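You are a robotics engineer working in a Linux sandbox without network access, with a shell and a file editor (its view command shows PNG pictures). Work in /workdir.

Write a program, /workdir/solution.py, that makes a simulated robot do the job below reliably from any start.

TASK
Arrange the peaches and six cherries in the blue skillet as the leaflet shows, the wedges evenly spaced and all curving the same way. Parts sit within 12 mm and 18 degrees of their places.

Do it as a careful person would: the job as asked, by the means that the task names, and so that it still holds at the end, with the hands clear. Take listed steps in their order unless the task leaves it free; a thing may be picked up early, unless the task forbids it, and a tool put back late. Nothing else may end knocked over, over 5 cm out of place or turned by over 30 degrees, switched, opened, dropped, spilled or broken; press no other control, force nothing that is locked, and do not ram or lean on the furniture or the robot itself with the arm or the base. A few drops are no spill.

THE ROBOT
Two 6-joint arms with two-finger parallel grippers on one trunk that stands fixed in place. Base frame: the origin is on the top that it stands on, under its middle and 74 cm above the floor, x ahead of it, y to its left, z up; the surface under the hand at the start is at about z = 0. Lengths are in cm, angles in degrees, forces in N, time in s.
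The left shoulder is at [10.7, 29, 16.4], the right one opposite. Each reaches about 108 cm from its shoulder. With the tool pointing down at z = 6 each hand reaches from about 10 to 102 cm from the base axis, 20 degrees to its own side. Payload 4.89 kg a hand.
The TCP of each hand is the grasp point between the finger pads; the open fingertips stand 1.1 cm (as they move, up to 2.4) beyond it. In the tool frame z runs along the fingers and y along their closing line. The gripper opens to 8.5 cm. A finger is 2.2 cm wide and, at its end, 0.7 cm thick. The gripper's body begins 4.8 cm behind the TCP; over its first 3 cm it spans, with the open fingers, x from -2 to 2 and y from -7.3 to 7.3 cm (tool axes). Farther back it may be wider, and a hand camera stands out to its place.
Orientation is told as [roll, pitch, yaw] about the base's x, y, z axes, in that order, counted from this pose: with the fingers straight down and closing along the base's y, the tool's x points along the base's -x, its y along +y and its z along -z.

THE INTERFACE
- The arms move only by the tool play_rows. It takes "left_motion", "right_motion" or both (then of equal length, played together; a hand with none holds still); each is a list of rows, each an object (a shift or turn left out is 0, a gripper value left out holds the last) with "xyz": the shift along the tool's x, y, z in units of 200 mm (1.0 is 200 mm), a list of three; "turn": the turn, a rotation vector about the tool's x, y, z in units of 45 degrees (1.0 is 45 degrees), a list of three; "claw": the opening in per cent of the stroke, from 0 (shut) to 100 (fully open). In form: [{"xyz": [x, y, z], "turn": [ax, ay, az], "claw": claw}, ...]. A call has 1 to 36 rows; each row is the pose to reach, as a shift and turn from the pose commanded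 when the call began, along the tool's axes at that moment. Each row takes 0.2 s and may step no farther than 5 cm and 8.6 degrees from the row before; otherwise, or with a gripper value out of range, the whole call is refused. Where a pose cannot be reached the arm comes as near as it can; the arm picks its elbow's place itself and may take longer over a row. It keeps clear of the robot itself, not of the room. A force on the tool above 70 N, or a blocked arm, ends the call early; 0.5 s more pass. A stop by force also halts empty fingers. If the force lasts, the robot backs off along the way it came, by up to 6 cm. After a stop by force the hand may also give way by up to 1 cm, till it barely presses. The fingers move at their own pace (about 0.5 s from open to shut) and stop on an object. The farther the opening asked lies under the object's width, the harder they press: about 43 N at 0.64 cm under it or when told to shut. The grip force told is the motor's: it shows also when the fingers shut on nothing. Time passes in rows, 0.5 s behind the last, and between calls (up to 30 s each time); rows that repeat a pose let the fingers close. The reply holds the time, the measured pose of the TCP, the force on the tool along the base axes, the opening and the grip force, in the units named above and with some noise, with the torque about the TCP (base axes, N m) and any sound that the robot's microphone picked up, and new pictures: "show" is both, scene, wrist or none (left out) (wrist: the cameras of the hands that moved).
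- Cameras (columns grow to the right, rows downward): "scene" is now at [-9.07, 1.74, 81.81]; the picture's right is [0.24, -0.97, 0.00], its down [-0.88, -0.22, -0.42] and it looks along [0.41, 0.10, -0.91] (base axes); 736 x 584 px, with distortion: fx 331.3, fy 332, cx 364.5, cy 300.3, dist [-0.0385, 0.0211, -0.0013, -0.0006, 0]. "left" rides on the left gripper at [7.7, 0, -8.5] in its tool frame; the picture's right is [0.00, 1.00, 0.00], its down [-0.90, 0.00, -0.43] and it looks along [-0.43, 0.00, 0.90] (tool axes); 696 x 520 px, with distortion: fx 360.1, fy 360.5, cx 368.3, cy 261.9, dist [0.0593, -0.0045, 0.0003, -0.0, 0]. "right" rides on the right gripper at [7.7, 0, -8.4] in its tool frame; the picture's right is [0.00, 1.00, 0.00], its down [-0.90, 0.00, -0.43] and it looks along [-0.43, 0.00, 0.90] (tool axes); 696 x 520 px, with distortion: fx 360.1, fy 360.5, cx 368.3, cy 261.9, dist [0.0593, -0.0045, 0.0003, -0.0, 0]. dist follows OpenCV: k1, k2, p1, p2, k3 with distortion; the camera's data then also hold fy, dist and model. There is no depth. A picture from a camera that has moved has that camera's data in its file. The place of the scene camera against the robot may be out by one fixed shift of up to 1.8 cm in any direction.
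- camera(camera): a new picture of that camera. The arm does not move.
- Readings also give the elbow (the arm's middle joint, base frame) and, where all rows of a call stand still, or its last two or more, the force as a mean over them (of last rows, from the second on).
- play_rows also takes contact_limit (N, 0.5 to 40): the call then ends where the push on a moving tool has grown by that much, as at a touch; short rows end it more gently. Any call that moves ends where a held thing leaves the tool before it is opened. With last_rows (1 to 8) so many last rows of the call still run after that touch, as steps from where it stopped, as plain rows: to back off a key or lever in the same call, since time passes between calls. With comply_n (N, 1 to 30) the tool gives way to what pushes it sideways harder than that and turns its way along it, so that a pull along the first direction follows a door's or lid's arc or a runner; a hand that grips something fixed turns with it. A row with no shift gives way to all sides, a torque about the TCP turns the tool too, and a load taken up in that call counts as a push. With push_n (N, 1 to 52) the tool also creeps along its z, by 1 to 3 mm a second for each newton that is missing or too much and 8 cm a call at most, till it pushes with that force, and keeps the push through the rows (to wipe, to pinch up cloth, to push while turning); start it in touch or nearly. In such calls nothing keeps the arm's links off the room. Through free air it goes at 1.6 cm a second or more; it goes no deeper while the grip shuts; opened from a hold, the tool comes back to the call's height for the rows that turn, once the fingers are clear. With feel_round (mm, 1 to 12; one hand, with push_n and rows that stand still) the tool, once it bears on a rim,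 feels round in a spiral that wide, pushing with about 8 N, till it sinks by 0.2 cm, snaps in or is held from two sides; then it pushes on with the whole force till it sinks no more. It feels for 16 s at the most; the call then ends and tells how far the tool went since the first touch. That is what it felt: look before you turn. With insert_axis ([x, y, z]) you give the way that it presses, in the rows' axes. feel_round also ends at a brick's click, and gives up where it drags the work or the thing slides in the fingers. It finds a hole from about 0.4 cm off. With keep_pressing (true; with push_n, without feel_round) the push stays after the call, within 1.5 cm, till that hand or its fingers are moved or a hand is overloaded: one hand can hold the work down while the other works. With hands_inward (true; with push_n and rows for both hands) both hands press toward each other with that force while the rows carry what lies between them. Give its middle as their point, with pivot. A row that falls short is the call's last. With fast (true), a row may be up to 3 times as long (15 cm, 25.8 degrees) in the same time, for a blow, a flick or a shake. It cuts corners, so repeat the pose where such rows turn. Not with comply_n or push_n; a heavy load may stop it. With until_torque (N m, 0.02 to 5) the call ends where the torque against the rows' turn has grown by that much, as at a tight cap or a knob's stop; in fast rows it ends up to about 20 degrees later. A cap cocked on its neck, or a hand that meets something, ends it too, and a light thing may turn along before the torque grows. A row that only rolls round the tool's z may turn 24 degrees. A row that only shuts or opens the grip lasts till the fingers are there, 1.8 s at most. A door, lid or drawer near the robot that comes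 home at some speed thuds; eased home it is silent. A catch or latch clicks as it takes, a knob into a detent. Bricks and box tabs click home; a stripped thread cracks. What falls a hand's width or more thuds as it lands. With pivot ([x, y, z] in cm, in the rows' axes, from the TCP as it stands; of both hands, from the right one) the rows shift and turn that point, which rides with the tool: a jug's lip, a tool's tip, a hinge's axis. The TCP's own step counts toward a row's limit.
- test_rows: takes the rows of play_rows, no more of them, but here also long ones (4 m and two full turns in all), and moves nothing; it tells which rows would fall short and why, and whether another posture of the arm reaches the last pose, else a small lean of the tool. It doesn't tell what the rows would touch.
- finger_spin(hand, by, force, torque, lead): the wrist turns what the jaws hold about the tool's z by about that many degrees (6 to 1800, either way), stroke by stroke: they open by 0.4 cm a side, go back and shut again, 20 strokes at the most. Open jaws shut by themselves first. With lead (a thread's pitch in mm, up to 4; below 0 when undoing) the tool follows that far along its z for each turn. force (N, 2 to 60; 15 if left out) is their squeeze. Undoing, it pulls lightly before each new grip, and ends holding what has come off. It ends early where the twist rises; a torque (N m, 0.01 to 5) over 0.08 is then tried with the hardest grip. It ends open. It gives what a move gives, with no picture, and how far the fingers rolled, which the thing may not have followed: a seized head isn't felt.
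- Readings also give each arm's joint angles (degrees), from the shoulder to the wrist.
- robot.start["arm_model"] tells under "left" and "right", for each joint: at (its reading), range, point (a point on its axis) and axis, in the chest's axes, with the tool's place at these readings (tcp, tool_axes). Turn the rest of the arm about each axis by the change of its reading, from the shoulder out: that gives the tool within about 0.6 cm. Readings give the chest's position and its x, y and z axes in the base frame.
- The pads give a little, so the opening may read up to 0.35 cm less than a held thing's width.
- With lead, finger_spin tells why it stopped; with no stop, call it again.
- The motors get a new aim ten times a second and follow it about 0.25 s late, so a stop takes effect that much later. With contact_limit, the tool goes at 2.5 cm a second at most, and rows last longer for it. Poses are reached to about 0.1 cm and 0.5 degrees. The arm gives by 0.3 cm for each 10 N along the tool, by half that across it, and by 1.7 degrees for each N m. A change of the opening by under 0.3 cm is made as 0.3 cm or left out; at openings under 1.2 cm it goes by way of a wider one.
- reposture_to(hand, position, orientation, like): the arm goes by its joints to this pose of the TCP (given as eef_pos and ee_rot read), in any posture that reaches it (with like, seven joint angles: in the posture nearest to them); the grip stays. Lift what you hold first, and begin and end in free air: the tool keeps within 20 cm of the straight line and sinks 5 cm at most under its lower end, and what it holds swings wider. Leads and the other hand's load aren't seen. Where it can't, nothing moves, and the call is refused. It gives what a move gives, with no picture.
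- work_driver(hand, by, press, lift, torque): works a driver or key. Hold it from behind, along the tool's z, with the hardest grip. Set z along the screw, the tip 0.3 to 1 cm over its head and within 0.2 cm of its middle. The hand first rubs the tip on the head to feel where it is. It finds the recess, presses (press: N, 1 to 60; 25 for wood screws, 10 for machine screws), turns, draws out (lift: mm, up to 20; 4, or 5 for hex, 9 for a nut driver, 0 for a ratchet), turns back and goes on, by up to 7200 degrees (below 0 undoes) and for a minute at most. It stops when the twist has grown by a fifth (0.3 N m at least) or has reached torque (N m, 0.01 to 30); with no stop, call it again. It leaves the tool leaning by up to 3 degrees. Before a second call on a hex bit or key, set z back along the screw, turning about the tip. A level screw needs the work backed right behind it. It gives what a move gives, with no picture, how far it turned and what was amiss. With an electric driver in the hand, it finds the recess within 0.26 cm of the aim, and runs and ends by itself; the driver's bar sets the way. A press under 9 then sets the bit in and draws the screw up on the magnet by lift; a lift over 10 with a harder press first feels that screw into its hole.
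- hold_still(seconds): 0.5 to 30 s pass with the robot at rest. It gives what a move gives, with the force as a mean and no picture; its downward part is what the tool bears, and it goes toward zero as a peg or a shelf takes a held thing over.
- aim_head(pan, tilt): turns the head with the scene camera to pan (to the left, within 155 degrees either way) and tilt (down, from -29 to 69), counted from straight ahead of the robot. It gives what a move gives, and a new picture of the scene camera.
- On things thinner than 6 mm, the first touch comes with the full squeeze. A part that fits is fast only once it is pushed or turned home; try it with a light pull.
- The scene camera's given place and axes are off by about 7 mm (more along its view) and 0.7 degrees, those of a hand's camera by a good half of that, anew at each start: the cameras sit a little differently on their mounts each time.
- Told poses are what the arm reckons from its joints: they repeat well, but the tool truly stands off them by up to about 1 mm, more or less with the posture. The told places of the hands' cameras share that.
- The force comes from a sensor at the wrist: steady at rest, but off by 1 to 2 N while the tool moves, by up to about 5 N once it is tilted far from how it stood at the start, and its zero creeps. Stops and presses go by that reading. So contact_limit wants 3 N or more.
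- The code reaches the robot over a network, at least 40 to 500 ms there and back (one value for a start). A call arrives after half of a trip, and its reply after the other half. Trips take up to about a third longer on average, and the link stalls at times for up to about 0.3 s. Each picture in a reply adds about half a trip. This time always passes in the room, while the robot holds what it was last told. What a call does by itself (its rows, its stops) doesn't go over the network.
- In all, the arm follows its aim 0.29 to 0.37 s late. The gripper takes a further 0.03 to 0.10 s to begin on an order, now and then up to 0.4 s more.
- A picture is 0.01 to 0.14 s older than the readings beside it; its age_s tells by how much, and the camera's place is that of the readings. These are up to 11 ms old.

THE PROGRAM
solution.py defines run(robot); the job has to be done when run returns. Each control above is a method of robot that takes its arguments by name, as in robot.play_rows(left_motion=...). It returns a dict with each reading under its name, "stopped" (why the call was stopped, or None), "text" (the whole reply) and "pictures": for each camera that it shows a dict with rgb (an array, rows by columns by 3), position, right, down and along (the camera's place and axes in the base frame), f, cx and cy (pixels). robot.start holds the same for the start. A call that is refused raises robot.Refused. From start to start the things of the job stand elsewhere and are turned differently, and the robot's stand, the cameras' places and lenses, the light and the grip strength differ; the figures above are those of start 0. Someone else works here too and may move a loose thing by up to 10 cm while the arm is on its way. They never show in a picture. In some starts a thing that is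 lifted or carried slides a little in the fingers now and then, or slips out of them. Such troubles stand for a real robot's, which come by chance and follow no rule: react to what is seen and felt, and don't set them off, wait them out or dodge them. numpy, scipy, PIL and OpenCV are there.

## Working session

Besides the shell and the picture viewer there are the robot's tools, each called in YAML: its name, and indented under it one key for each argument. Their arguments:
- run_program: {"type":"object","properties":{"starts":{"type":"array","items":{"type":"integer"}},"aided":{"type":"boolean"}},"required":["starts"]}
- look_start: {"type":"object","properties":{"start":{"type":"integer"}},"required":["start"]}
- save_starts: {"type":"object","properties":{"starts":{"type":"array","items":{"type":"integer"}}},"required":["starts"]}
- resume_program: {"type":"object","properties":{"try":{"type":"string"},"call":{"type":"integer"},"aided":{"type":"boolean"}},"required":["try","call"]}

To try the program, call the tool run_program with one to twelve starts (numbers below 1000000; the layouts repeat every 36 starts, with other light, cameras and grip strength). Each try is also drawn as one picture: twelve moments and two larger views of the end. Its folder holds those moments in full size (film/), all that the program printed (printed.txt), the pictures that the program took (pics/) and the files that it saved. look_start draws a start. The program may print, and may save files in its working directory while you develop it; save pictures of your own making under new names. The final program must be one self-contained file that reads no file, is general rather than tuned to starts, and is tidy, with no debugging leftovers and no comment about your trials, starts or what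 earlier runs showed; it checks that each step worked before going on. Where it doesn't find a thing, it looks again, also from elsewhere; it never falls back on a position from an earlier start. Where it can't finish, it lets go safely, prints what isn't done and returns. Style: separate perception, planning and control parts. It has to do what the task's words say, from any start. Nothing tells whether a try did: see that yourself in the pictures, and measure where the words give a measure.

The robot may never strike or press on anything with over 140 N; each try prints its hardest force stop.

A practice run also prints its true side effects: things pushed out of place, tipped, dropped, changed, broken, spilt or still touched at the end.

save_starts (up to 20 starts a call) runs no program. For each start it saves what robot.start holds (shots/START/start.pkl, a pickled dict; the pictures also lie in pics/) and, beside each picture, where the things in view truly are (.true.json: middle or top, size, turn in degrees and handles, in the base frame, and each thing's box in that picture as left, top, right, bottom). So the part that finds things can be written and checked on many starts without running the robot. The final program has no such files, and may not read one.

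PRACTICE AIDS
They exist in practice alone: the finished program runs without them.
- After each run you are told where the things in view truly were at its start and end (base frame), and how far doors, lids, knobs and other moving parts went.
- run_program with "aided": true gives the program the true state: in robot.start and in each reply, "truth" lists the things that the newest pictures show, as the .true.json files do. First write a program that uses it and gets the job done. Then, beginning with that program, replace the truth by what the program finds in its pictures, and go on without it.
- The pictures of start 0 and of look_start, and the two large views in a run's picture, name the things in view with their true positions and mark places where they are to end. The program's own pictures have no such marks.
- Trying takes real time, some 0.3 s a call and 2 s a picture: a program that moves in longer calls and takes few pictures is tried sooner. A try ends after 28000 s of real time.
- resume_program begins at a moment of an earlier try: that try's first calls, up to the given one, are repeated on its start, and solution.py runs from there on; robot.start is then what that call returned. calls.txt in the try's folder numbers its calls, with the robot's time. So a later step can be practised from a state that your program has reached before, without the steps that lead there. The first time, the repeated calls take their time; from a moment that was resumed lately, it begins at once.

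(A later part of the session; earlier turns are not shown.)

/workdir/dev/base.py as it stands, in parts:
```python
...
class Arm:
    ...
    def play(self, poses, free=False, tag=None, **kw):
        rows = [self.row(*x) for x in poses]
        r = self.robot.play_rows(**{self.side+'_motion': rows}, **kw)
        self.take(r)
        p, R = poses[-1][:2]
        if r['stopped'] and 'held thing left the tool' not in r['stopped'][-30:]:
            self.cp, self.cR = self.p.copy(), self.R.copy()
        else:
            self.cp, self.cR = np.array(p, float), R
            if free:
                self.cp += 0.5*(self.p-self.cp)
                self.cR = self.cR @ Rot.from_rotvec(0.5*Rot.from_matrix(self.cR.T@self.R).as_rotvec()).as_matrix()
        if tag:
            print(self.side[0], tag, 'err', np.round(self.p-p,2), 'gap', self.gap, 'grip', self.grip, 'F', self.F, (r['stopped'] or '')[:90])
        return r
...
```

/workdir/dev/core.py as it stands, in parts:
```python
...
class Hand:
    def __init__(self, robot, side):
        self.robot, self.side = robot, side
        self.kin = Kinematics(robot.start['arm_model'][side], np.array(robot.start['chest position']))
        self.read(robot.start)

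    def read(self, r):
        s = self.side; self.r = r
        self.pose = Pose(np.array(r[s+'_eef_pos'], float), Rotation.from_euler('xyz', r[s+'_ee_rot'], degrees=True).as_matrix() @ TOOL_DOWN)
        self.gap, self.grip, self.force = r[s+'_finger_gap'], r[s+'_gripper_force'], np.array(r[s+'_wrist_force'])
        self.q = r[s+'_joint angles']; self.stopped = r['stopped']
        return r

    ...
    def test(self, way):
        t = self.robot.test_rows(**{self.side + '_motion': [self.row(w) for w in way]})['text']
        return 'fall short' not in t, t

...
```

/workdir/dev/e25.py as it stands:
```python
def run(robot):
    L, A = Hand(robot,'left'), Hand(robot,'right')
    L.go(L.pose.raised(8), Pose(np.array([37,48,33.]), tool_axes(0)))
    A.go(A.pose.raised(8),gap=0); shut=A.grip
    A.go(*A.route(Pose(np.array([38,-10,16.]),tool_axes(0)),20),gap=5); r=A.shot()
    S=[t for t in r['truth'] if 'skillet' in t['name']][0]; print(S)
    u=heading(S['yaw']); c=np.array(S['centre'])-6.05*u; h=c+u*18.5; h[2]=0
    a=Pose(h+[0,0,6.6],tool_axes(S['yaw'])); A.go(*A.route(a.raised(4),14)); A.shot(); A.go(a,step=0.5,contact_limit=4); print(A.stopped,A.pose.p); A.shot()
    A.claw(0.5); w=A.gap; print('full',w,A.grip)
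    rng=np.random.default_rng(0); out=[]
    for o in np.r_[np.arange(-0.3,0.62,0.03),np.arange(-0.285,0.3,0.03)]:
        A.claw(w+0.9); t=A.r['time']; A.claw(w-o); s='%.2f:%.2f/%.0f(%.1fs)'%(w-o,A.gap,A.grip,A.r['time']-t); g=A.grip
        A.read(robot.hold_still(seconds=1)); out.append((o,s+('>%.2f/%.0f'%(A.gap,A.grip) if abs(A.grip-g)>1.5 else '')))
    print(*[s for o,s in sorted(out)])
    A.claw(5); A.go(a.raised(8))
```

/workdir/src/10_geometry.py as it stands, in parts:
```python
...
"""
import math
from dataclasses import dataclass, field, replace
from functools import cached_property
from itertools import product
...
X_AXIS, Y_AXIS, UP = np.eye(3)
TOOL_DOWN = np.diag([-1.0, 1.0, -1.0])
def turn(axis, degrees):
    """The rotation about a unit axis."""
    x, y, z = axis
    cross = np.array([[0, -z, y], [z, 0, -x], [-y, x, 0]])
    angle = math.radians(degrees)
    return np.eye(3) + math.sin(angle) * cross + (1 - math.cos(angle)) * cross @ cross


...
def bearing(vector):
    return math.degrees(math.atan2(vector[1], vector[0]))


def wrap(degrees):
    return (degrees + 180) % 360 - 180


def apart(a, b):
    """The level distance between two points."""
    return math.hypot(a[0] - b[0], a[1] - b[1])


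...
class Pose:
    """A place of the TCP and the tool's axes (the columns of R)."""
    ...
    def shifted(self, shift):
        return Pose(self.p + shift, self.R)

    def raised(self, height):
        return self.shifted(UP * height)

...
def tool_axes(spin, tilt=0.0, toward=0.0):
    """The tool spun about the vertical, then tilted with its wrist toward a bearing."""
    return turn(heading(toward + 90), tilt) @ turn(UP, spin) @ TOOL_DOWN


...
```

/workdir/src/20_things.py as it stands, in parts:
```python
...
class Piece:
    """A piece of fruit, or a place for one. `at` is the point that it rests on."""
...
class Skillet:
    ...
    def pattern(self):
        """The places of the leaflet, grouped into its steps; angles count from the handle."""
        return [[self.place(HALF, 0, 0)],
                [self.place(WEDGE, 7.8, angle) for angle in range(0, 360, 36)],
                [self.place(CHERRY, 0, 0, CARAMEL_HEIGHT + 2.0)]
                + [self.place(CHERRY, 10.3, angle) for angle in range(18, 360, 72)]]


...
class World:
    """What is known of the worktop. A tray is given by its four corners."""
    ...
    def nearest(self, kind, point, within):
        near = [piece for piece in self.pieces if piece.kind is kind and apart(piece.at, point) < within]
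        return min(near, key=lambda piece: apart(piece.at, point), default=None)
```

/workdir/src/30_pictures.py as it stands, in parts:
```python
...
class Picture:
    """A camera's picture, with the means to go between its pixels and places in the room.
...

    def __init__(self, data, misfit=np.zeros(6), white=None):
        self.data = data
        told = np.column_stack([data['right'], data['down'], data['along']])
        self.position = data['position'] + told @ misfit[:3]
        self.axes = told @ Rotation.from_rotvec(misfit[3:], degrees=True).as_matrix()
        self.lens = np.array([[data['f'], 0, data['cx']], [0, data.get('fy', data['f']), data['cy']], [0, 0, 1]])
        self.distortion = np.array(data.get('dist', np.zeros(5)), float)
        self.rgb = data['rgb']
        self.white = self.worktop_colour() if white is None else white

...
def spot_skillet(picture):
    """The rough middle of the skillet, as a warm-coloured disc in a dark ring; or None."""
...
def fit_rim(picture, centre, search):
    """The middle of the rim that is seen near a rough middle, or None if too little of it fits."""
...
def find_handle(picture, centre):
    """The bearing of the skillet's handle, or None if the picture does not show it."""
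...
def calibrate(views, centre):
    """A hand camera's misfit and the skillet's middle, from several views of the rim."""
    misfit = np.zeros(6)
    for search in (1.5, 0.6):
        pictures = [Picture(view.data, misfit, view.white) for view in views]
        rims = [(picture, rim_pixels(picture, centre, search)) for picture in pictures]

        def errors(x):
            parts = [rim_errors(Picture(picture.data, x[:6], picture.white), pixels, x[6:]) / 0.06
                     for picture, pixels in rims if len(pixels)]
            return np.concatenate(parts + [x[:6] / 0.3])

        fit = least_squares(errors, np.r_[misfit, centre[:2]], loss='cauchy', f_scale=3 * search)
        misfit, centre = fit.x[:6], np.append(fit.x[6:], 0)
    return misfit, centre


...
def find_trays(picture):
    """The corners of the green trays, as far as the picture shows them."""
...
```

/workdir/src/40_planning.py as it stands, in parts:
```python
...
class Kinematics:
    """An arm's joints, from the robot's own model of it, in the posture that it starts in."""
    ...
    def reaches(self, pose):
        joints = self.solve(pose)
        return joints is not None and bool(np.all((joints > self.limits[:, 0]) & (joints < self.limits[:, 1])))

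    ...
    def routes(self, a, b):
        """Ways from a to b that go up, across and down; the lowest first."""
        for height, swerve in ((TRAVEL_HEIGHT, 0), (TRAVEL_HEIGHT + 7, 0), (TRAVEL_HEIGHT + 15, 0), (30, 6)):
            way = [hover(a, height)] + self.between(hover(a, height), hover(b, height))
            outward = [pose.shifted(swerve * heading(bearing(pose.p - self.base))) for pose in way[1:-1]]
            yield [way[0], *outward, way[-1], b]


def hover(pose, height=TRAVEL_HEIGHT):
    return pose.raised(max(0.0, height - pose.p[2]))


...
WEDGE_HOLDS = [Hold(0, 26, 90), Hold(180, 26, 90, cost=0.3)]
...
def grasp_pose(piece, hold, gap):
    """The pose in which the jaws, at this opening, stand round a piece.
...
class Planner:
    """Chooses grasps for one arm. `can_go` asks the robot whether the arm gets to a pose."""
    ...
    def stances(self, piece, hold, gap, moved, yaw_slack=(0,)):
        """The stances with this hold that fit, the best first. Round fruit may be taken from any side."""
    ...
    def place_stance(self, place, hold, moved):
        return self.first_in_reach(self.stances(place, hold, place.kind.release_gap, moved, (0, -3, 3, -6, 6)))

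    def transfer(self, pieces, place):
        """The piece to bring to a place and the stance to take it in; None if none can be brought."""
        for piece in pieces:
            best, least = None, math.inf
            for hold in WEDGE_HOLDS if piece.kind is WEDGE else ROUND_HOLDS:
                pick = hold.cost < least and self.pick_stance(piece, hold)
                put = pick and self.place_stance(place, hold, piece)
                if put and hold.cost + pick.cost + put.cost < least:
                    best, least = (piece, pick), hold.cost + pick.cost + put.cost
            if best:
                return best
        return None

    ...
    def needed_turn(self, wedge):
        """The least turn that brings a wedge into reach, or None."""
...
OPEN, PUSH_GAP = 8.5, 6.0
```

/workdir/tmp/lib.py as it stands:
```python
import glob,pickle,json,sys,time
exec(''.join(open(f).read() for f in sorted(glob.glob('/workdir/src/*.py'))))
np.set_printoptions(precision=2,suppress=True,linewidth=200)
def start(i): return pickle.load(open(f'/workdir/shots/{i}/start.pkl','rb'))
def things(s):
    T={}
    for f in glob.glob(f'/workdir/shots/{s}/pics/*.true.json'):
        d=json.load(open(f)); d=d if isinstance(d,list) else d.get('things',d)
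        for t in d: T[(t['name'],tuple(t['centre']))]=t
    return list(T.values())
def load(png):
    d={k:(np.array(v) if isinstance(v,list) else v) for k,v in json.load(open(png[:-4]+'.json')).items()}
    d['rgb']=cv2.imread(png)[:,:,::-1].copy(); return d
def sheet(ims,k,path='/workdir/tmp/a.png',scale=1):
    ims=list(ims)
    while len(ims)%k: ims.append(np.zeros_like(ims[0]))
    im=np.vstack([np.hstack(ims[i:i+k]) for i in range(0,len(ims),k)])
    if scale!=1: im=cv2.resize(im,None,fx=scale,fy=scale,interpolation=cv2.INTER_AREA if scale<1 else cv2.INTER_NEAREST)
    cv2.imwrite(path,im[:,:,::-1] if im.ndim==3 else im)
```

```bash
cd /workdir && cat > src/50_control.py <<'E'


# ======================================================================================
# Control
# ======================================================================================

class Trouble(Exception):
    """A step did not go as planned, so that the worktop has to be looked over again."""


def spaced(start, way, step):
    """The way cut into steps that are short enough for one row each."""
    steps = []
    for goal in way:
        swing = Rotation.from_matrix(start.R.T @ goal.R).as_rotvec(degrees=True)
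        count = max(1, math.ceil(np.linalg.norm(goal.p - start.p) / step), math.ceil(np.linalg.norm(swing) / 8))
        steps += [Pose(start.p + (goal.p - start.p) * share,
                       start.R @ Rotation.from_rotvec(swing * share, degrees=True).as_matrix())
                  for share in np.arange(1, count + 1) / count]
        start = goal
    return steps


def mismatch(a, b):
    """How far two poses differ, five degrees counting as a centimetre."""
    return np.linalg.norm(a.p - b.p) + math.degrees(Rotation.from_matrix(a.R.T @ b.R).magnitude()) / 5


class Arm:
    """One arm with its gripper and its camera."""

    MOST_ROWS = 36

    def __init__(self, robot, side):
        self.robot, self.side = robot, side
        self.kinematics = Kinematics(robot.start['arm_model'][side], np.array(robot.start['chest position']))
        self.rest = Pose(self.kinematics.base + [31, 6 if side == 'left' else -6, 33], tool_axes(0))
        self.misfit, self.white = None, None
        self.load = None
        self.read(robot.start)
        self.aim = self.pose

    def read(self, reply):
        axes = Rotation.from_euler('xyz', reply[self.side + '_ee_rot'], degrees=True).as_matrix() @ TOOL_DOWN
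        self.pose = Pose(np.array(reply[self.side + '_eef_pos'], float), axes)
        self.gap, self.grip = reply[self.side + '_finger_gap'], reply[self.side + '_gripper_force']

    def look(self):
        data = self.robot.camera(camera=self.side)['pictures'][self.side]
        picture = Picture(data, self.misfit, self.white)
        self.white = picture.white
        return picture

    # ------------------------------------------------------------ moving

    def rows(self, poses, gap=None):
        to_tool = self.aim.R.T
        claw = {} if gap is None else {'claw': 100 * gap / OPEN}
        return {self.side + '_motion': [
            {'xyz': (to_tool @ (pose.p - self.aim.p) / 20).tolist(),
             'turn': (Rotation.from_matrix(to_tool @ pose.R).as_rotvec(degrees=True) / 45).tolist(), **claw}
            for pose in poses]}

    def play(self, poses, gap=None, **options):
        """One call of the robot. Returns why it stopped early, or None."""
        reply = self.robot.play_rows(**self.rows(poses, gap), **options)
        self.read(reply)
        arrived = not reply['stopped'] and mismatch(self.pose, poses[-1]) < 0.6
        self.aim = poses[-1] if arrived else self.pose
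        return reply['stopped']

    def move(self, way, gap=None, step=4.5, contact=None):
        """Go through these poses. Returns False if the contact force was met before the end."""
        steps = spaced(self.aim, way, step)
        options = {} if contact is None else {'contact_limit': contact}
        for _ in range(12):
            batch = steps[:self.MOST_ROWS]
            stopped = self.play(batch, gap, **options)
            if self.load and not self.holds(self.load):
                lost, self.load = self.load, None
                raise Trouble(f'the {lost.name} slipped out of the jaws')
            if not stopped:
                done = len(batch)
            elif 'left the tool' in stopped:
                done = int(np.argmin([mismatch(self.aim, pose) for pose in batch]))
            elif contact and 'as much as was asked' in stopped:
                return False
            else:
                raise Trouble(stopped)
            if done == len(steps):
                return True
            steps = spaced(self.aim, steps[done:], step + 0.01)
        raise Trouble(f'the {self.side} arm keeps being stopped')

    def way_to(self, pose):
        """A way to a pose that the robot says it can follow, or None."""
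        for way in self.kinematics.routes(self.aim, pose):
            if 'fall short' not in self.robot.test_rows(**self.rows(way))['text']:
                return way
        return None

    def can_go(self, pose):
        way = list(self.kinematics.routes(self.aim, pose))[-1]
        return f'row {len(way)}' not in self.robot.test_rows(**self.rows(way))['text']

    def travel(self, pose, gap=None):
        way = self.way_to(pose)
        if way is None:
            raise Trouble(f'the {self.side} arm finds no way')
        self.move(way, gap)
        if mismatch(self.pose, pose) > 0.6:
            raise Trouble(f'the {self.side} arm fell short')

    def rise(self):
        self.move([hover(self.aim)])

    def descend(self, pose):
        """Come down on a pose, feeling for anything in the way. Returns how far above it the hand stops."""
        self.move([hover(pose, self.aim.p[2])])
        if self.move([pose.raised(2.6)], contact=4):
            self.move([pose], step=0.25, contact=3)
        return self.aim.p[2] - pose.p[2]

    # ------------------------------------------------------------ handling fruit

    def jaws(self, gap):
        self.play([self.aim], gap)

    def holds(self, kind):
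        return self.grip > 1.0 and self.gap > kind.asked_gap + 0.03

    def take(self, stance):
        """Take a piece, starting above it with open jaws."""
        kind = stance.piece.kind
        if self.descend(stance.pose.raised(0.4 if kind is WEDGE else 0)) > 0.25:
            raise Trouble(f'a finger met something at the {kind.name}')
        if kind is WEDGE:
            self.move([stance.pose.raised(-0.7)], step=0.1, contact=3)
            lift = self.aim.p[2] - stance.pose.p[2] + 0.15
            for gap in (kind.open_gap, 2.3, kind.near_gap, kind.held_gap):
                self.move([grasp_pose(stance.piece, stance.hold, gap).raised(lift)], max(gap, kind.near_gap))
        else:
            self.jaws(kind.near_gap)
        self.jaws(kind.asked_gap)
        if not self.holds(kind):
            raise Trouble(f'the jaws did not get the {kind.name}')
        self.load = kind
        self.move([self.aim.raised(0.6), self.aim.raised(2.5)], step=1.0)
        self.rise()

    def put(self, stance):
        """Set the held piece down, starting above its place. Returns False if something is in the way."""
        kind = self.load
        pose = grasp_pose(stance.piece, stance.hold, kind.held_gap).raised(0.2 if kind is WEDGE else 0.05)
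        clear = self.descend(pose) < 0.9
        if clear:
            self.let_go(kind)
        self.rise()
        return clear

    def let_go(self, kind):
        self.load = None
        self.jaws(kind.release_gap)
        self.move([self.aim.raised(0.4), self.aim.raised(2.5)], step=1.0)

    def push(self, poses):
        """Push along these poses with a fingertip, starting above the first."""
        if self.descend(poses[0]) < 0.3:
            self.move(poses[1:], step=0.4, contact=4)
            self.move([self.aim.shifted(0.6 * (poses[0].p - poses[1].p))])
        self.rise()
E
cat > src/60_job.py <<'E'


# ======================================================================================
# The job
# ======================================================================================

AIMED, ALLOWED = (0.6, 9.0), (1.0, 15.0)


def fits(piece, place, tolerance):
    distance, angle = tolerance
    turned = abs(wrap(piece.yaw - place.yaw)) if place.kind is WEDGE else 0
    return piece.kind is place.kind and apart(piece.at, place.at) <= distance and turned <= angle


class Job:
    def __init__(self, robot):
        self.robot = robot
        self.left, self.right = Arm(robot, 'left'), Arm(robot, 'right')
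        self.busy = [self.left, self.right]
        self.world = None
        self.tries = Counter()

    # ------------------------------------------------------------ taking turns

    def clear_hands(self, but=None):
        for arm in [arm for arm in self.busy if arm is not but]:
            arm.move([hover(arm.aim, arm.rest.p[2])])
            arm.travel(arm.rest)
            self.busy.remove(arm)

    def use(self, arm):
        """A planner for this arm, with the other one out of its way."""
        self.clear_hands(but=arm)
        self.busy = [arm]
        return Planner(self.world, arm.kinematics, arm.can_go)

    def arm_at(self, point):
        return self.left if point[1] > self.world.skillet.centre[1] else self.right

    # ------------------------------------------------------------ looking

    def view(self, arm, point, height, spin=None):
        pose = self.use(arm).view(point, height, arm.aim.spin if spin is None else spin)
        if pose is None:
            raise Trouble(f'the {arm.side} hand finds no place to look from')
        arm.travel(pose, None if arm.load else OPEN)
        return arm.look()

    def note_pieces(self, picture):
        seen = find_pieces(picture, self.world)
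        known = [self.world.nearest(piece.kind, piece.at, 1.5) for piece in seen]
        self.world.pieces = [piece for piece in self.world.pieces if piece not in known] + seen
        return seen

    def find_dishes(self):
        self.clear_hands()
        for pan, tilt in ((0, 65), (20, 60), (-20, 60), (0, 50)):
            picture = Picture(self.robot.aim_head(pan=pan, tilt=tilt)['pictures']['scene'])
            centre = spot_skillet(picture)
            handle = None if centre is None else find_handle(picture, centre)
            if handle is not None:
                return World(Skillet(centre, handle), find_trays(picture))
        raise Trouble('the skillet is not to be seen')

    def measure_skillet(self, arm):
        skillet = self.world.skillet
        picture = self.view(arm, skillet.centre, 26, skillet.handle + 90)
        rough = spot_skillet(picture)
        centre = None if rough is None else fit_rim(picture, rough, 2.0)
        if centre is None:
            raise Trouble('the skillet is not where it was')
        if arm.misfit is None:
            views = [picture] + [self.view(arm, centre, 16, arm.aim.spin + 120) for _ in range(2)]
            arm.misfit, centre = calibrate(views, centre)
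            picture = Picture(picture.data, arm.misfit, arm.white)
        handle = find_handle(picture, centre)
        self.world.skillet = Skillet(centre, skillet.handle if handle is None else handle)
        self.world.pieces = [piece for piece in self.world.pieces
                             if min(apart(piece.at, centre), apart(piece.at, skillet.centre)) > RIM_RADIUS]
        self.note_pieces(picture)

    def measure_tray(self, arm, index):
        for _ in range(3):
            tray = self.world.trays[index]
            middle = tray.mean(axis=0)
            short_side = min(tray[1] - tray[0], tray[2] - tray[1], key=np.linalg.norm)
            picture = self.view(arm, middle, 27, bearing(short_side * np.sign(short_side[0])))
            seen = min(find_trays(picture), key=lambda other: apart(other.mean(axis=0), middle), default=tray)
            self.world.trays[index] = seen
            if apart(seen.mean(axis=0), middle) < 3.5:
                break
        self.note_pieces(picture)

    def survey(self):
        self.world = self.find_dishes()
        for arm in (self.left, self.right):
            self.measure_skillet(arm)
            for index, tray in enumerate(self.world.trays):
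                if self.arm_at(tray.mean(axis=0)) is arm:
                    self.measure_tray(arm, index)

    # ------------------------------------------------------------ moving fruit

    def sort_out(self, step):
        """The indices of a step's places that are not yet filled, and its pieces that lie in none."""
        places = self.world.skillet.pattern()[step]
        loose = [piece for piece in self.world.pieces if piece.kind is places[0].kind]
        unfilled = []
        for index, place in enumerate(places):
            tolerance = AIMED if self.tries[step, index] < 3 else ALLOWED
            settled = next((piece for piece in loose if fits(piece, place, tolerance)), None)
            if settled:
                loose.remove(settled)
            else:
                unfilled.append(index)
        return unfilled, loose

    def look_again(self, arm, piece):
        """The piece as the hand over it sees it now."""
        self.world.pieces.remove(piece)
        seen = [other for other in self.note_pieces(arm.look()) if other.kind is piece.kind]
        now = min(seen, key=lambda other: apart(other.at, piece.at), default=None)
        if now is None or apart(now.at, piece.at) > 2.5:
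            raise Trouble(f'the {piece.kind.name} is not where it was')
        return now

    def fetch(self, arm, piece, stance):
        """Take a piece up. Returns False if a closer look calls for a new plan."""
        arm.travel(hover(stance.pose), piece.kind.open_gap)
        now = self.look_again(arm, piece)
        if not fits(now, piece, (1.0, 10.0)):
            return False
        turned = now if piece.kind is WEDGE else replace(now, yaw=stance.piece.yaw)
        arm.take(replace(stance, piece=turned, pose=grasp_pose(turned, stance.hold, piece.kind.open_gap)))
        self.world.pieces.remove(now)
        return True

    def deliver(self, arm, hold, step, index):
        for _ in range(3):
            place = self.world.skillet.pattern()[step][index]
            stance = self.use(arm).place_stance(place, hold, None)
            if stance is None:
                raise Trouble(f'there is no room for the {place.kind.name}')
            arm.travel(hover(stance.pose))
            centre = fit_rim(arm.look(), self.world.skillet.centre, 0.8)
            if centre is not None and apart(centre, self.world.skillet.centre) < 0.4 and arm.put(stance):
                self.tries[step, index] += 1
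                self.world.pieces.append(stance.piece)
                self.note_pieces(arm.look())
                return
            self.measure_skillet(arm)
        raise Trouble(f'the {place.kind.name} could not be set down')

    def turn_a_wedge(self, arm, wedges):
        planner = self.use(arm)
        angles = [(planner.needed_turn(wedge), wedge) for wedge in wedges]
        for angle, wedge in sorted([pair for pair in angles if pair[0]], key=lambda pair: abs(pair[0])):
            poses = planner.push(wedge, angle)
            if poses:
                arm.travel(hover(poses[0]), PUSH_GAP)
                wedge = self.look_again(arm, wedge)
                poses = self.use(arm).push(wedge, angle)
                if poses and mismatch(hover(poses[0]), arm.aim) < 3:
                    arm.push(poses)
                    self.look_again(arm, wedge)
                return True
        return False

    def advance(self, step, unfilled, loose):
        """Do one thing toward filling a step's places."""
        places = self.world.skillet.pattern()[step]
        for arm in (self.left, self.right) if loose[0].kind is WEDGE else (self.right, self.left):
            planner = self.use(arm)
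            for index, pieces in planner.order(places, unfilled, loose):
                transfer = planner.transfer(pieces, places[index])
                if transfer:
                    piece, stance = transfer
                    if self.fetch(arm, piece, stance):
                        self.deliver(arm, stance.hold, step, index)
                    return
            if loose[0].kind is WEDGE and self.turn_a_wedge(arm, loose):
                return
        raise Trouble(f'no {loose[0].kind.name} can be taken')

    def arrange(self):
        self.survey()
        for step in range(3):
            for _ in range(40):
                unfilled, loose = self.sort_out(step)
                if not unfilled or not loose:
                    break
                self.advance(step, unfilled, loose)
            self.measure_skillet(self.busy[0])


def run(robot):
    job = Job(robot)
    try:
        job.arrange()
    finally:
        job.clear_hands()
E
python3 - <<'E'
s=open('/workdir/src/40_planning.py').read()
s=s.replace('''    def transfer(self, pieces, place):''','''    def order(self, places, unfilled, loose):
        """The unfilled places, each with the pieces to try for it, in the order to serve them.

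        A piece that lies on a place goes there. Next come the places that allow only one hold,
        while there is still a choice of pieces. Pieces far from the arm's base go first.
        """
        loose = sorted(loose, key=lambda piece: -apart(piece.at, self.kinematics.base))
        ranked = []
        for index in unfilled:
            place = places[index]
            lying_there = [piece for piece in loose if apart(piece.at, place.at) < 2.5]
            costs = [stance.cost if self.kinematics.reaches(stance.pose) else 10 for hold in WEDGE_HOLDS
                     for stance in self.stances(place, hold, WEDGE.release_gap, None)] if place.kind is WEDGE else []
            ranked.append((not lying_there, -round(max(costs, default=0) / 3), index, lying_there or loose))
        return [(index, pieces) for *_, index, pieces in sorted(ranked, key=lambda entry: entry[:3])]

    def transfer(self, pieces, place):''')
open('/workdir/src/40_planning.py','w').write(s)
s=open('/workdir/src/30_pictures.py').read()
s=s.replace("def __init__(self, data, misfit=np.zeros(6), white=None):\n        self.data = data\n","def __init__(self, data, misfit=None, white=None):\n        self.data = data\n        misfit = np.zeros(6) if misfit is None else misfit\n")
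open('/workdir/src/30_pictures.py','w').write(s)
s=open('/workdir/src/10_geometry.py').read()
s=s.replace("import math\n","import math\nfrom collections import Counter\n")
open('/workdir/src/10_geometry.py','w').write(s)
E
cat > tmp/t3.py <<'E'
exec(open('/workdir/tmp/lib.py').read())
def world_of(i):
    S=start(i); p=Picture(S['pictures']['scene']); c=spot_skillet(p); h=find_handle(p,c); T=things(i)
    W=[t for t in T if 'wedge' in t['name']]; H=[t for t in T if 'half' in t['name']][0]
    Z=turn(UP,H['yaw']); hc=np.array(H['centre'])*[1,1,0]+UP*0.5
    P=[Piece(HALF,hc)]+[Piece(CHERRY,hc+Z@[x,y,0]) for x in (6.2,10.6,15) for y in (-2.4,2.4)]
    P+=[Piece(WEDGE,np.array([*t['centre'][:2],0.5]),t['yaw']) for t in W]
    Y=turn(UP,W[0]['yaw']); m=np.array([t['centre'] for t in W])@Y; m=Y@((m.min(0)+m.max(0))/2)*[1,1,0]
    box=np.array([[1,1,0],[1,-1,0],[-1,-1,0],[-1,1,0]])
    trays=[m+(box*[10.6,15.1,0])@Y.T, hc*[1,1,0]+Z@[6.7,0,0]+(box*[11.65,6.4,0])@Z.T]
    off=np.mean([t.mean(0) for t in find_trays(p) if abs(t.mean(0)[1]-trays[1].mean(0)[1])<8],0)-trays[1].mean(0)
    return S,World(Skillet(c-np.clip(off,-2.2,2.2),h),trays,P)
if __name__=='__main__':
  for i in map(int,sys.argv[1:]):
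    S,w=world_of(i); K={s:Kinematics(S['arm_model'][s],np.array(S['chest position'])) for s in ('left','right')}; out=[]; t0=time.time()
    for step in range(3):
        places=w.skillet.pattern()[step]; un=list(range(len(places))); loose=[p for p in w.pieces if p.kind is places[0].kind]
        k=K['left' if step==1 else 'right']
        for it in range(50):
            if not un or not loose: break
            pl=Planner(w,k,lambda p:True); tr=None
            for idx,ps in pl.order(places,un,loose):
                tr=pl.transfer(ps,places[idx])
                if tr: break
            if tr:
                p,st=tr; put=pl.place_stance(places[idx],st.hold,p); w.pieces.remove(p); loose.remove(p); un.remove(idx); w.pieces.append(put.piece)
                out.append('%s%d%s:%.1f/%.1f'%('hwc'[step],idx,('f' if st.hold.spin else '') if step==1 else 't%d'%st.hold.tilt,st.cost,put.cost)); continue
            if step!=1: out.append('STUCK'); break
            an=sorted([(a,p) for p in loose for a in [pl.needed_turn(p)] if a],key=lambda x:abs(x[0])); ok=False
            for a,p in an:
                if pl.push(p,a):
                    sw=np.clip(abs(a)/0.47,25,45); p.at=p.at+turn(UP,p.yaw)@[0.02*sw*np.sign(a),-0.017*sw,0]; p.yaw+=np.sign(a)*0.47*sw; out.append('P%d'%a); ok=True; break
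            if not ok: out.append('STUCK%s'%[a for a,p in an]); break
    print(i,'%.0fs'%(time.time()-t0),' '.join(out))
E
(python3 tmp/t3.py $(seq 0 17) > tmp/o1.txt 2>&1 &  python3 tmp/t3.py $(seq 18 35) > tmp/o2.txt 2>&1; wait); cat tmp/o1.txt tmp/o2.txt | cut -c1-330
```

```text
0 1s h0t0:0.0/0.0 w0:0.0/1.7 w1:0.0/1.7 w2:1.4/1.7 w3:0.0/1.7 w4:0.0/1.7 w5:0.0/1.7 w6:0.0/1.7 w7:1.3/1.7 w8:0.0/1.7 w9:0.0/1.7 c0t0:0.0/1.6 c1t20:0.0/1.2 c2t10:0.2/1.5 c3t10:0.0/1.2 c4t10:0.0/1.3 c5t30:0.1/0.6
1 1s h0t0:0.0/0.0 w5f:1.8/1.7 w0:0.0/1.7 w1:0.0/1.7 w2:0.0/1.7 w3:0.0/1.7 w4:1.2/1.7 w6:0.0/1.7 w7:0.0/1.7 P-10 w8:0.0/1.7 P-20 w9:0.0/1.7 c0t10:0.0/2.1 c1t10:0.0/1.7 c2t20:0.1/1.3 c3t20:0.0/1.1 c4t30:0.1/0.8 c5t30:0.0/0.9
2 1s h0t0:0.0/0.0 w0:0.0/1.7 w1:0.0/1.7 w2:1.4/1.7 w3:0.0/1.7 P-10 w4:0.0/1.7 P-40 P-20 w5:0.0/1.7 P-40 P-10 w6:0.0/1.7 P-40 P-20 w7:0.0/1.7 P-50 P-30 P-10 w8:0.0/1.7 c0t0:0.1/1.6 c1t0:0.0/1.6 c2t0:0.0/1.5 c3t0:0.1/1.8 c4t0:0.0/1.6 c5t0:0.0/1.5
3 1s h0t20:0.0/0.0 w0:0.0/1.7 w1:0.0/1.7 w2:0.0/1.7 w3:1.5/1.7 w4:0.0/1.7 w5:0.0/1.7 w6:1.2/1.7 w7:0.0/1.7 P-20 w8:0.0/1.7 P-20 w9:0.0/1.7 c0t10:0.1/2.1 c1t10:0.0/1.6 c2t10:0.0/1.6 c3t10:0.1/1.6 c4t20:0.0/0.8 c5t20:0.0/0.9
4 1s h0t10:0.0/0.0 w0:0.0/1.7 w1:0.0/1.7 w2:0.0/1.7 w3:1.6/1.7 w4:0.0/1.7 w5:0.8/1.7 P-20 w6:0.0/1.7 P-20 w7:0.0/1.7 P-30 P-10 w8:0.0/1.7 P-30 P-10 w9:0.0/1.7 c0t10:0.3/2.1 c1t10:0.0/1.9 c2t10:0.0/1.9 c3t20:0.1/1.1 c4t20:0.0/0.8 c5t20:0.0/0.9
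5 1s h0t0:0.0/0.0 w0:0.0/1.5 w1:0.0/1.5 w2:0.0/1.5 w3:0.0/1.5 w4:1.2/1.5 P-30 P-10 w5:0.0/1.5 P-30 P-10 w6:0.0/1.5 P-40 P-20 w7:0.0/1.5 P-40 P-20 w8:0.0/1.5 c0t0:0.0/1.6 c1t0:0.0/1.6 c2t10:0.0/1.9 c3t10:0.1/1.6 c4t10:0.0/1.4 c5t20:0.1/0.9
6 1s h0t0:0.0/0.0 w0:0.0/1.7 w1:0.0/1.7 w2:0.0/1.7 w3:0.0/1.7 w4:1.4/1.7 w5:1.2/1.7 P-10 w6:0.0/1.7 P-10 w7:0.0/1.7 P-20 w8:0.0/1.7 P-20 w9:0.0/1.7 c0t10:0.0/2.1 c1t10:0.0/1.6 c2t20:0.0/1.3 c3t20:0.3/1.1 c4t20:0.0/0.8 c5t20:0.3/0.9
7 3s h0t0:0.0/0.0 P-10 w0:0.4/1.6 P-20 w1:0.0/1.6 P-20 w2:0.0/1.6 P-20 w3:0.0/1.6 P-30 P-10 w4:0.0/1.6 P-50 P-30 w5:0.0/1.6 P-60 P-40 P-20 w6:0.0/1.6 P-70 P-50 P-30 w7:0.0/1.6 STUCK[] c0t0:0.0/1.6 c1t0:0.0/1.7 c2t0:0.0/1.6 c3t0:0.1/1.8 c4t0:0.0/1.7 c5t10:0.1/0.1
8 1s h0t0:0.0/0.0 w0:1.5/1.5 w1:0.0/1.5 w2:0.0/1.5 w3:0.0/1.5 w4:0.0/1.5 w5:1.2/1.5 w6:0.0/1.5 w7:0.0/1.5 P-10 w8:0.0/1.5 P-20 w9:0.0/1.5 c0t0:0.0/1.6 c1t0:0.0/2.0 c2t10:0.0/1.9 c3t10:0.0/1.7 c4t10:0.1/1.4 c5t20:0.0/1.1
9 1s h0t10:0.0/0.0 w0:0.0/1.7 w1:0.0/1.7 w2:0.0/1.7 w3:0.0/1.7 w4:1.4/1.7 P-10 w5:0.0/1.7 P-20 w6:0.0/1.7 P-20 w7:0.0/1.7 P-20 w8:0.0/1.7 P-30 P-10 w9:0.0/1.7 c0t10:0.0/2.1 c1t20:0.0/1.2 c2t30:0.1/0.9 c3t20:0.0/1.3 c4t20:0.0/0.9 c5t30:0.1/0.8
10 1s h0t0:0.0/0.0 w0:0.0/1.7 w1:0.0/1.7 w2:1.5/1.7 w3:0.0/1.7 w4:1.1/1.7 P-10 w5:0.0/1.7 P-40 P-20 w6:0.0/1.7 P-40 P-20 w7:0.0/1.7 P-40 P-20 w8:0.0/1.7 P-50 P-30 P-10 w9:0.0/1.7 c0t0:0.1/1.6 c1t0:0.0/1.6 c2t0:0.0/1.5 c3t0:0.1/1.8 c4t0:0.0/1.6 c5t20:0.0/1.0
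11 2s h0t0:0.0/0.0 w0:0.0/1.7 w1:0.0/1.7 w2:1.5/1.7 P-10 w3:0.0/1.7 P-10 w4:0.0/1.7 P-40 P-20 w5:0.0/1.7 P-40 P-20 w6:0.0/1.7 P-50 P-20 w7:0.0/1.7 P-50 P-30 P-10 w8:0.0/1.7 P-60 P-40 P-20 w9:0.0/1.7 c0t10:0.0/2.1 c1t20:0.0/1.2 c2t10:0.0/1.4 c3t20:0.2/1.4 c4t20:0.0/0.9 c5t30:0.0/0.8
12 1s h0t20:0.0/0.0 w0:0.0/1.6 w1:0.0/1.6 w2:0.0/1.6 w3:1.5/1.6 w4:0.0/1.6 w5:1.2/1.6 P-10 w6:0.0/1.6 P-10 w7:0.0/1.6 P-20 w8:0.0/1.6 P-20 w9:0.0/1.6 c0t20:0.0/2.3 c1t20:0.2/1.2 c2t20:0.0/1.3 c3t30:0.0/0.7 c4t38:0.2/0.3 c5t30:0.0/0.8
13 1s h0t0:0.0/0.0 w0:0.0/1.6 w1:0.0/1.6 w2:0.0/1.6 w3:0.0/1.6 w4:0.0/1.6 w5:1.5/1.6 w6:0.0/1.6 w7:0.0/1.6 w8:0.0/1.6 w9:1.2/1.6 c0t10:0.0/2.1 c1t10:0.0/1.8 c2t20:0.0/1.5 c3t20:0.1/1.4 c4t20:0.0/0.9 c5t30:0.0/0.6
14 1s h0t0:0.0/0.0 w0:0.0/1.7 w1:0.0/1.7 w2:0.0/1.7 w3:1.3/1.7 w4:0.0/1.7 w5:1.2/1.7 P-20 w6:0.0/1.7 P-20 w7:0.0/1.7 P-30 P-10 w8:0.0/1.7 P-30 P-10 w9:0.0/1.7 c0t10:0.0/2.1 c1t10:0.0/1.7 c2t20:0.0/1.3 c3t20:0.1/1.1 c4t20:0.0/0.8 c5t30:0.0/0.8
15 1s h0t0:0.0/0.0 w0:1.5/1.5 w1:0.0/1.5 w2:0.0/1.5 w3:0.0/1.5 w4:0.0/1.5 w5:1.2/1.5 w6:0.0/1.5 w7:0.0/1.5 w8:0.0/1.5 w9:0.0/1.5 c0t0:0.0/1.6 c1t10:0.0/1.8 c2t20:0.1/1.3 c3t10:0.0/1.8 c4t20:0.0/0.8 c5t20:0.1/1.1
16 1s h0t10:0.0/0.0 w0:0.0/1.7 w1:0.0/1.7 w2:0.0/1.7 w3:0.0/1.7 w4:1.4/1.7 P-20 w5:0.0/1.7 P-30 P-10 w6:0.0/1.7 P-30 P-10 w7:0.0/1.7 P-40 P-10 w8:0.0/1.7 P-50 P-20 w9:0.0/1.7 c0t0:0.1/1.6 c1t10:0.0/1.5 c2t10:0.0/1.4 c3t10:0.1/1.2 c4t20:0.0/0.9 c5t20:0.0/1.0
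17 2s h0t10:0.0/0.0 w0:0.0/1.7 w1:0.0/1.7 w2:1.6/1.7 w3:0.0/1.7 w4:0.0/1.7 w5:1.2/1.7 w6:0.0/1.7 w7:0.0/1.7 P-20 w8:0.0/1.7 P-20 w9:0.0/1.7 c0t20:0.0/2.3 c1t20:0.0/1.3 c2t30:0.1/0.9 c3t30:0.0/0.8 c4t30:0.0/0.5 c5t38:0.1/0.9
18 1s h0t0:0.1/0.0 w0:0.0/1.7 w1:0.0/1.7 w2:0.0/1.7 w3:1.5/1.7 w4:0.0/1.7 P-20 w5:0.0/1.7 P-20 w6:0.0/1.7 P-40 P-20 w7:0.0/1.7 P-40 P-10 w8:0.0/1.7 c0t0:0.0/1.6 c1t0:0.0/1.6 c2t0:0.1/1.3 c3t20:0.0/1.1 c4t10:0.0/1.4 c5t10:0.1/1.4
19 1s h0t0:0.0/0.0 w0:1.4/1.7 w1:0.0/1.7 w2:0.0/1.7 w3:0.0/1.7 w4:1.0/1.7 w5:0.0/1.7 w6:0.0/1.7 P-10 w7:0.0/1.7 STUCK[] c0t10:0.0/2.1 c1t10:0.0/1.8 c2t20:0.0/1.3 c3t20:0.0/1.1 c4t20:0.0/0.8 c5t30:0.0/0.0
20 1s h0t0:0.0/0.0 w0:1.4/1.7 w1:0.0/1.7 w2:0.0/1.7 w3:0.0/1.7 w4:0.0/1.7 w5:1.0/1.7 w6:0.0/1.7 w7:0.0/1.7 P-20 w8:0.0/1.7 P-20 w9:0.0/1.7 c0t0:0.0/1.6 c1t0:0.0/1.5 c2t10:0.0/1.5 c3t10:0.1/1.3 c4t10:0.0/1.1 c5t20:0.1/0.9
21 3s h0t10:0.0/0.0 w0:1.3/1.7 P-10 w1:0.0/1.7 P-10 w2:0.0/1.7 P-20 w3:0.0/1.7 P-20 w4:0.0/1.7 P-50 P-30 P-10 w5:0.0/1.7 P-70 P-50 P-30 P-10 w6:0.0/1.7 P-70 P-40 P-20 w7:0.0/1.7 STUCK[] c0t0:0.1/1.6 c1t10:0.0/1.7 c2t20:0.0/1.3 c3t20:0.2/1.1 c4t10:0.0/1.4 c5t20:0.0/0.1
22 1s h0t0:0.0/0.0 w0:0.0/1.7 w1:0.0/1.7 w2:0.0/1.7 w3:1.6/1.7 w4:0.0/1.7 w5:1.2/1.7 P-20 w6:0.0/1.7 P-20 w7:0.0/1.7 P-30 P-10 w8:0.0/1.7 P-40 P-10 w9:0.0/1.7 c0t0:0.1/1.6 c1t0:0.0/1.7 c2t0:0.0/1.3 c3t0:0.1/1.5 c4t10:0.0/1.4 c5t10:0.0/1.4
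23 1s h0t0:0.0/0.0 w1:1.5/1.7 w5f:0.0/1.7 w0:0.0/1.7 w2:0.0/1.7 w3:0.0/1.7 w4:1.1/1.7 w6:0.0/1.7 w7:0.0/1.7 P-40 P-20 w8:0.0/1.7 P-50 P-30 P-10 w9:0.0/1.7 c0t0:0.0/1.6 c1t0:0.0/1.8 c2t0:0.0/1.5 c3t0:0.1/1.5 c4t10:0.0/1.4 c5t10:0.1/1.2
24 2s h0t10:0.0/0.0 w0:0.0/1.7 w1:0.0/1.7 w2:0.0/1.7 w3:1.4/1.7 P-10 w4:0.0/1.7 P-30 P-10 w5:0.0/1.7 P-40 P-20 w6:0.0/1.7 P-50 P-20 w7:0.0/1.7 P-60 P-40 P-20 w8:0.0/1.7 P-60 P-40 P-20 w9:0.0/1.7 c0t0:0.1/1.6 c1t0:0.0/1.6 c2t0:0.0/1.4 c3t0:0.1/1.5 c4t10:0.0/1.4 c5t20:0.0/0.9
25 1s h0t0:0.0/0.0 w0:0.0/1.7 w1:0.0/1.7 w2:1.6/1.7 w3:0.0/1.7 w4:0.0/1.7 w5:1.0/1.7 P-10 w6:0.0/1.7 P-10 w7:0.0/1.7 P-40 P-20 w8:0.0/1.7 P-40 P-10 w9:0.0/1.7 c0t10:0.0/2.1 c1t10:0.0/1.5 c2t10:0.6/1.4 c3t10:0.0/1.2 c4t20:0.0/1.0 c5t20:0.1/1.0
26 1s h0t0:0.0/0.0 w0:0.0/1.7 w1:0.0/1.7 w2:0.0/1.7 w3:0.0/1.7 w4:0.0/1.7 w5:1.3/1.7 P-10 w6:0.0/1.7 P-10 w7:0.0/1.7 P-20 w8:0.0/1.7 P-30 w9:0.0/1.7 c0t0:0.1/1.6 c1t0:0.0/1.8 c2t0:0.0/1.6 c3t0:0.1/1.8 c4t10:0.0/1.0 c5t0:0.0/1.8
27 1s h0t0:0.0/0.0 w0:0.0/1.6 w1:0.0/1.6 w2:0.0/1.6 w3:0.0/1.6 w4:1.4/1.6 P-10 w5:0.4/1.6 P-30 w6:0.0/1.6 P-30 P-10 w7:0.0/1.6 P-40 P-10 w8:0.0/1.6 P-40 P-10 w9:0.0/1.6 c0t10:0.0/2.1 c1t10:0.0/1.7 c2t10:0.2/1.7 c3t10:0.0/1.4 c4t20:0.0/0.8 c5t20:0.4/1.0
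28 1s h0t0:0.0/0.0 w0:1.6/1.7 w1:0.0/1.7 w2:0.0/1.7 w3:0.0/1.7 w4:0.0/1.7 w5:0.8/1.7 w6:0.0/1.7 P-40 P-20 w7:0.0/1.7 P-50 P-20 w8:0.0/1.7 c0t10:0.0/2.1 c1t20:0.0/1.2 c2t20:0.0/1.3 c3t20:0.0/1.1 c4t30:0.0/0.9 c5t30:0.0/0.7
29 2s h0t10:0.0/0.0 w0:0.0/1.7 w1:0.0/1.7 w2:1.6/1.7 w3:0.0/1.7 P-10 w4:0.1/1.7 P-10 w5:0.0/1.7 P-40 P-20 w6:0.0/1.7 P-50 P-30 P-10 w7:0.0/1.7 P-50 P-20 w8:0.0/1.7 P-60 P-30 P-10 w9:0.0/1.7 c0t20:0.0/2.3 c1t20:0.0/1.2 c2t20:0.6/1.3 c3t30:0.0/0.7 c4t30:0.0/0.9 c5t30:0.2/0.7
30 2s h0t0:0.0/0.0 w0:2.5/1.6 P-20 w1:0.0/1.6 P-20 w2:0.0/1.6 P-20 w3:0.0/1.6 P-30 w4:0.0/1.6 P-50 P-30 w5:0.0/1.6 P-60 P-40 P-20 w6:0.0/1.6 P-70 P-50 P-20 w7:0.0/1.6 c0t10:0.0/2.1 c1t20:0.1/1.2 c2t20:0.0/1.5 c3t20:0.5/1.4 c4t20:0.0/0.9 c5t30:0.0/0.1
31 1s h0t0:0.0/0.0 w0:0.0/1.6 w1:0.0/1.6 w2:0.0/1.6 w3:1.4/1.6 w4:0.0/1.6 w5:1.2/1.6 P-10 w6:0.0/1.6 P-10 w7:0.0/1.6 P-20 w8:0.0/1.6 P-30 w9:0.0/1.6 c0t10:0.0/2.1 c1t10:0.0/1.8 c2t10:0.0/1.8 c3t20:0.0/1.1 c4t20:0.1/0.8 c5t30:0.0/0.9
32 1s h0t10:0.0/0.0 w0:1.5/1.7 w1:0.0/1.7 w2:0.0/1.7 w3:0.0/1.7 w4:0.0/1.7 w5:0.9/1.7 w6:0.0/1.7 w7:0.0/1.7 P-30 P-10 w8:0.0/1.7 P-40 P-20 w9:0.0/1.7 c0t0:0.1/1.6 c1t0:0.0/1.6 c2t0:0.0/1.5 c3t10:0.1/1.2 c4t10:0.0/1.4 c5t20:0.0/1.0
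33 4s h0t10:0.0/0.0 P-10 w0:0.0/1.5 P-20 w1:0.0/1.5 P-30 w2:0.0/1.5 P-30 w3:0.0/1.5 P-40 P-20 w4:0.0/1.5 P-40 P-20 w5:0.0/1.5 P-60 P-40 P-20 w6:0.0/1.5 P-60 P-40 P-10 w7:0.0/1.5 P-110 P-80 P-50 P-30 P-10 w8:0.0/1.5 STUCK[] c0t0:0.1/1.6 c1t10:0.0/1.9 c2t10:0.0/2.0 c3t20:0.1/1.1 c4t10:0.0/1.4 c5t20:0.0/0.8
34 4s h0t20:0.0/0.0 P-10 w0:0.0/1.5 P-20 w1:0.0/1.5 P-20 w2:0.0/1.5 P-30 w3:0.0/1.5 P-40 P-20 w4:0.0/1.5 P-40 P-20 w5:0.0/1.5 P-60 P-40 P-20 w6:0.0/1.5 P-60 P-40 P-10 w7:0.0/1.5 P-100 P-80 P-50 P-30 P-10 w8:0.0/1.5 STUCK[] c0t20:0.0/2.3 c1t30:0.2/1.1 c2t20:0.0/1.5 c3t30:0.0/0.9 c4t30:0.5/0.5 c5t30:0.0/0.5
35 2s h0t0:0.0/0.0 w0:0.0/1.7 w1:1.6/1.7 P-10 w2:0.0/1.7 P-10 w3:0.0/1.7 P-10 w4:0.0/1.7 P-50 P-30 P-10 w5:0.0/1.7 P-50 P-30 P-10 w6:0.0/1.7 P-50 P-30 w7:0.0/1.7 P-60 P-40 P-20 w8:0.0/1.7 STUCK[] c0t0:0.0/1.6 c1t0:0.0/1.6 c2t10:0.0/1.6 c3t10:0.0/1.2 c4t10:0.0/1.4 c5t20:0.1/0.9
```

```bash
cd /workdir && cat tmp/reach2.py; grep -a -h -o -i "[^;(]*posture[^;)]*" runs/*/printed.txt | sed 's/[0-9.]\+/N/g' | sort | uniq -c | sort -rn | head; grep -l reposture dev/*.py runs/*/solution.py; for f in $(grep -l -a posture runs/*/printed.txt); do echo $f; grep -a posture $f | cut -c1-420 | head -4; done
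```

```text
import sys; sys.path.insert(0,'tmp')
from kin import *
def rv(a,d): return Rot.from_rotvec(np.array(a,float)*d,degrees=True).as_matrix()
rows=[]
for s in range(36):
    st=pickle.load(open(f'shots/{s}/start.pkl','rb'))
    K=Kin(st,'left'); KR=Kin(st,'right')
    T=things(s); W={tuple(np.round(t['centre'][:2],0)):t for t in T if t['name']=='peach wedge'}.values()
    out=[]
    for t in sorted(W,key=lambda t:np.hypot(t['centre'][0]-6,t['centre'][1]-42)):
        c=np.array(t['centre']); y=t['yaw']
        def q4(K,phi,th,cc=c,yy=y):
            R=rv([0,0,1],yy)@rv([1,0,0],phi)@rv([0,1,0],th)@R0
            q=K.ik(np.array([cc[0],cc[1],1.2])-2.4*R[:,2],R,K.q0)
            return 999 if q is None else q[2]
        a=q4(K,-26,0)
        if a>156:
            need=next((th for th in range(0,50,5) if q4(K,0,th)<=156),99)
            need2=next((th for th in range(0,50,5) if q4(K,-26,th)<=156),99)
            out.append('(%.0f,%.0f y%.0f u%d l%d R%s)'%(c[0],c[1],y,need,need2,'+' if q4(KR,-26,0)<999 else '-'))
    print(s,len(W),' '.join(out))
     29  no clear posture reaches the last pose from here
      5  another posture of the arm reaches the last pose
      1  no clear posture reaches the last pose
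runs/008_start4/printed.txt
[28.9, -38.3, 3] (0, 0, 0) {'stopped': None, 'text': "right hand would fall short: row 1 (row 1: the arm would meet the robot's body; short by 1.3 cm and 0.0 degrees; no clear posture reaches the last pose from here; it does with the tool turned by [-11.0, 11.0, 0.0] degrees about the base axes)", 'right hand would fall short': "row 1 (row 1: the arm would meet the robot's body; short by 1.3 cm and 0.0 degrees; no cl
[28.9, -38.3, 3] (0, 0, 90) {'stopped': None, 'text': "right hand would fall short: row 1 (row 1: the arm would meet the robot's body; short by 1.2 cm and 5.0 degrees; no clear posture reaches the last pose from here; it does with the tool turned by [0.0, -15.0, 0.0] degrees about the base axes)", 'right hand would fall short': "row 1 (row 1: the arm would meet the robot's body; short by 1.2 cm and 5.0 degrees; no cl
[28.9, -38.3, 3] (0, 0, -90) {'stopped': None, 'text': "right hand would fall short: row 1 (row 1: the arm would meet the robot's body; short by 1.2 cm and 5.0 degrees; no clear posture reaches the last pose from here; it does with the tool turned by [0.0, 15.0, 0.0] degrees about the base axes)", 'right hand would fall short': "row 1 (row 1: the arm would meet the robot's body; short by 1.2 cm and 5.0 degrees; no cl
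[23.2, -35.1, 3] (0, 0, 0) {'stopped': None, 'text': "right hand would fall short: row 1 (row 1: the arm would meet the robot's body; short by 6.3 cm and 0.0 degrees; no clear posture reaches the last pose from here; it does with the tool turned by [-11.0, 11.0, 0.0] degrees about the base axes)", 'right hand would fall short': "row 1 (row 1: the arm would meet the robot's body; short by 6.3 cm and 0.0 degrees; no cl
runs/017_start0/printed.txt
L (31.3, 29.2) 10 0 hort: row 3 (row 3: meet the robot's body; short by 7.1 cm and 0.0 deg; no clear posture reaches the last pose from here; it does with the tool turned by [-12.0, 8.0, -5.0] deg about the base axes)
L (31.3, 29.2) 10 180 hort: row 2, 3 (row 2: joint 6 at its end (1 is at the shoulder); short by 1.6 cm and 27.0 deg; no clear posture reaches the last pose from here; it does with the tool turned by [15.0, 3.0, 0.0] deg about the base axes)
L (27.7, 24) -9 0 hort: row 3 (row 3: meet the robot's body; short by 4.2 cm and 0.0 deg; another posture of the arm reaches the last pose)
L (25, 38) -12 0 hort: row 1, 2, 3 (row 1: meet the robot's body; short by 0.4 cm and 0.0 deg; no clear posture reaches the last pose from here; it does with the tool turned by [-8.0, 12.0, -5.0] deg about the base axes)
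runs/020_start34/printed.txt
  no 30 0 left hand would fall short: row 6 (row 6: the arm would meet the robot's body; short by 1.1 cm and 0.0 degrees; no clear posture reaches the last pose
```

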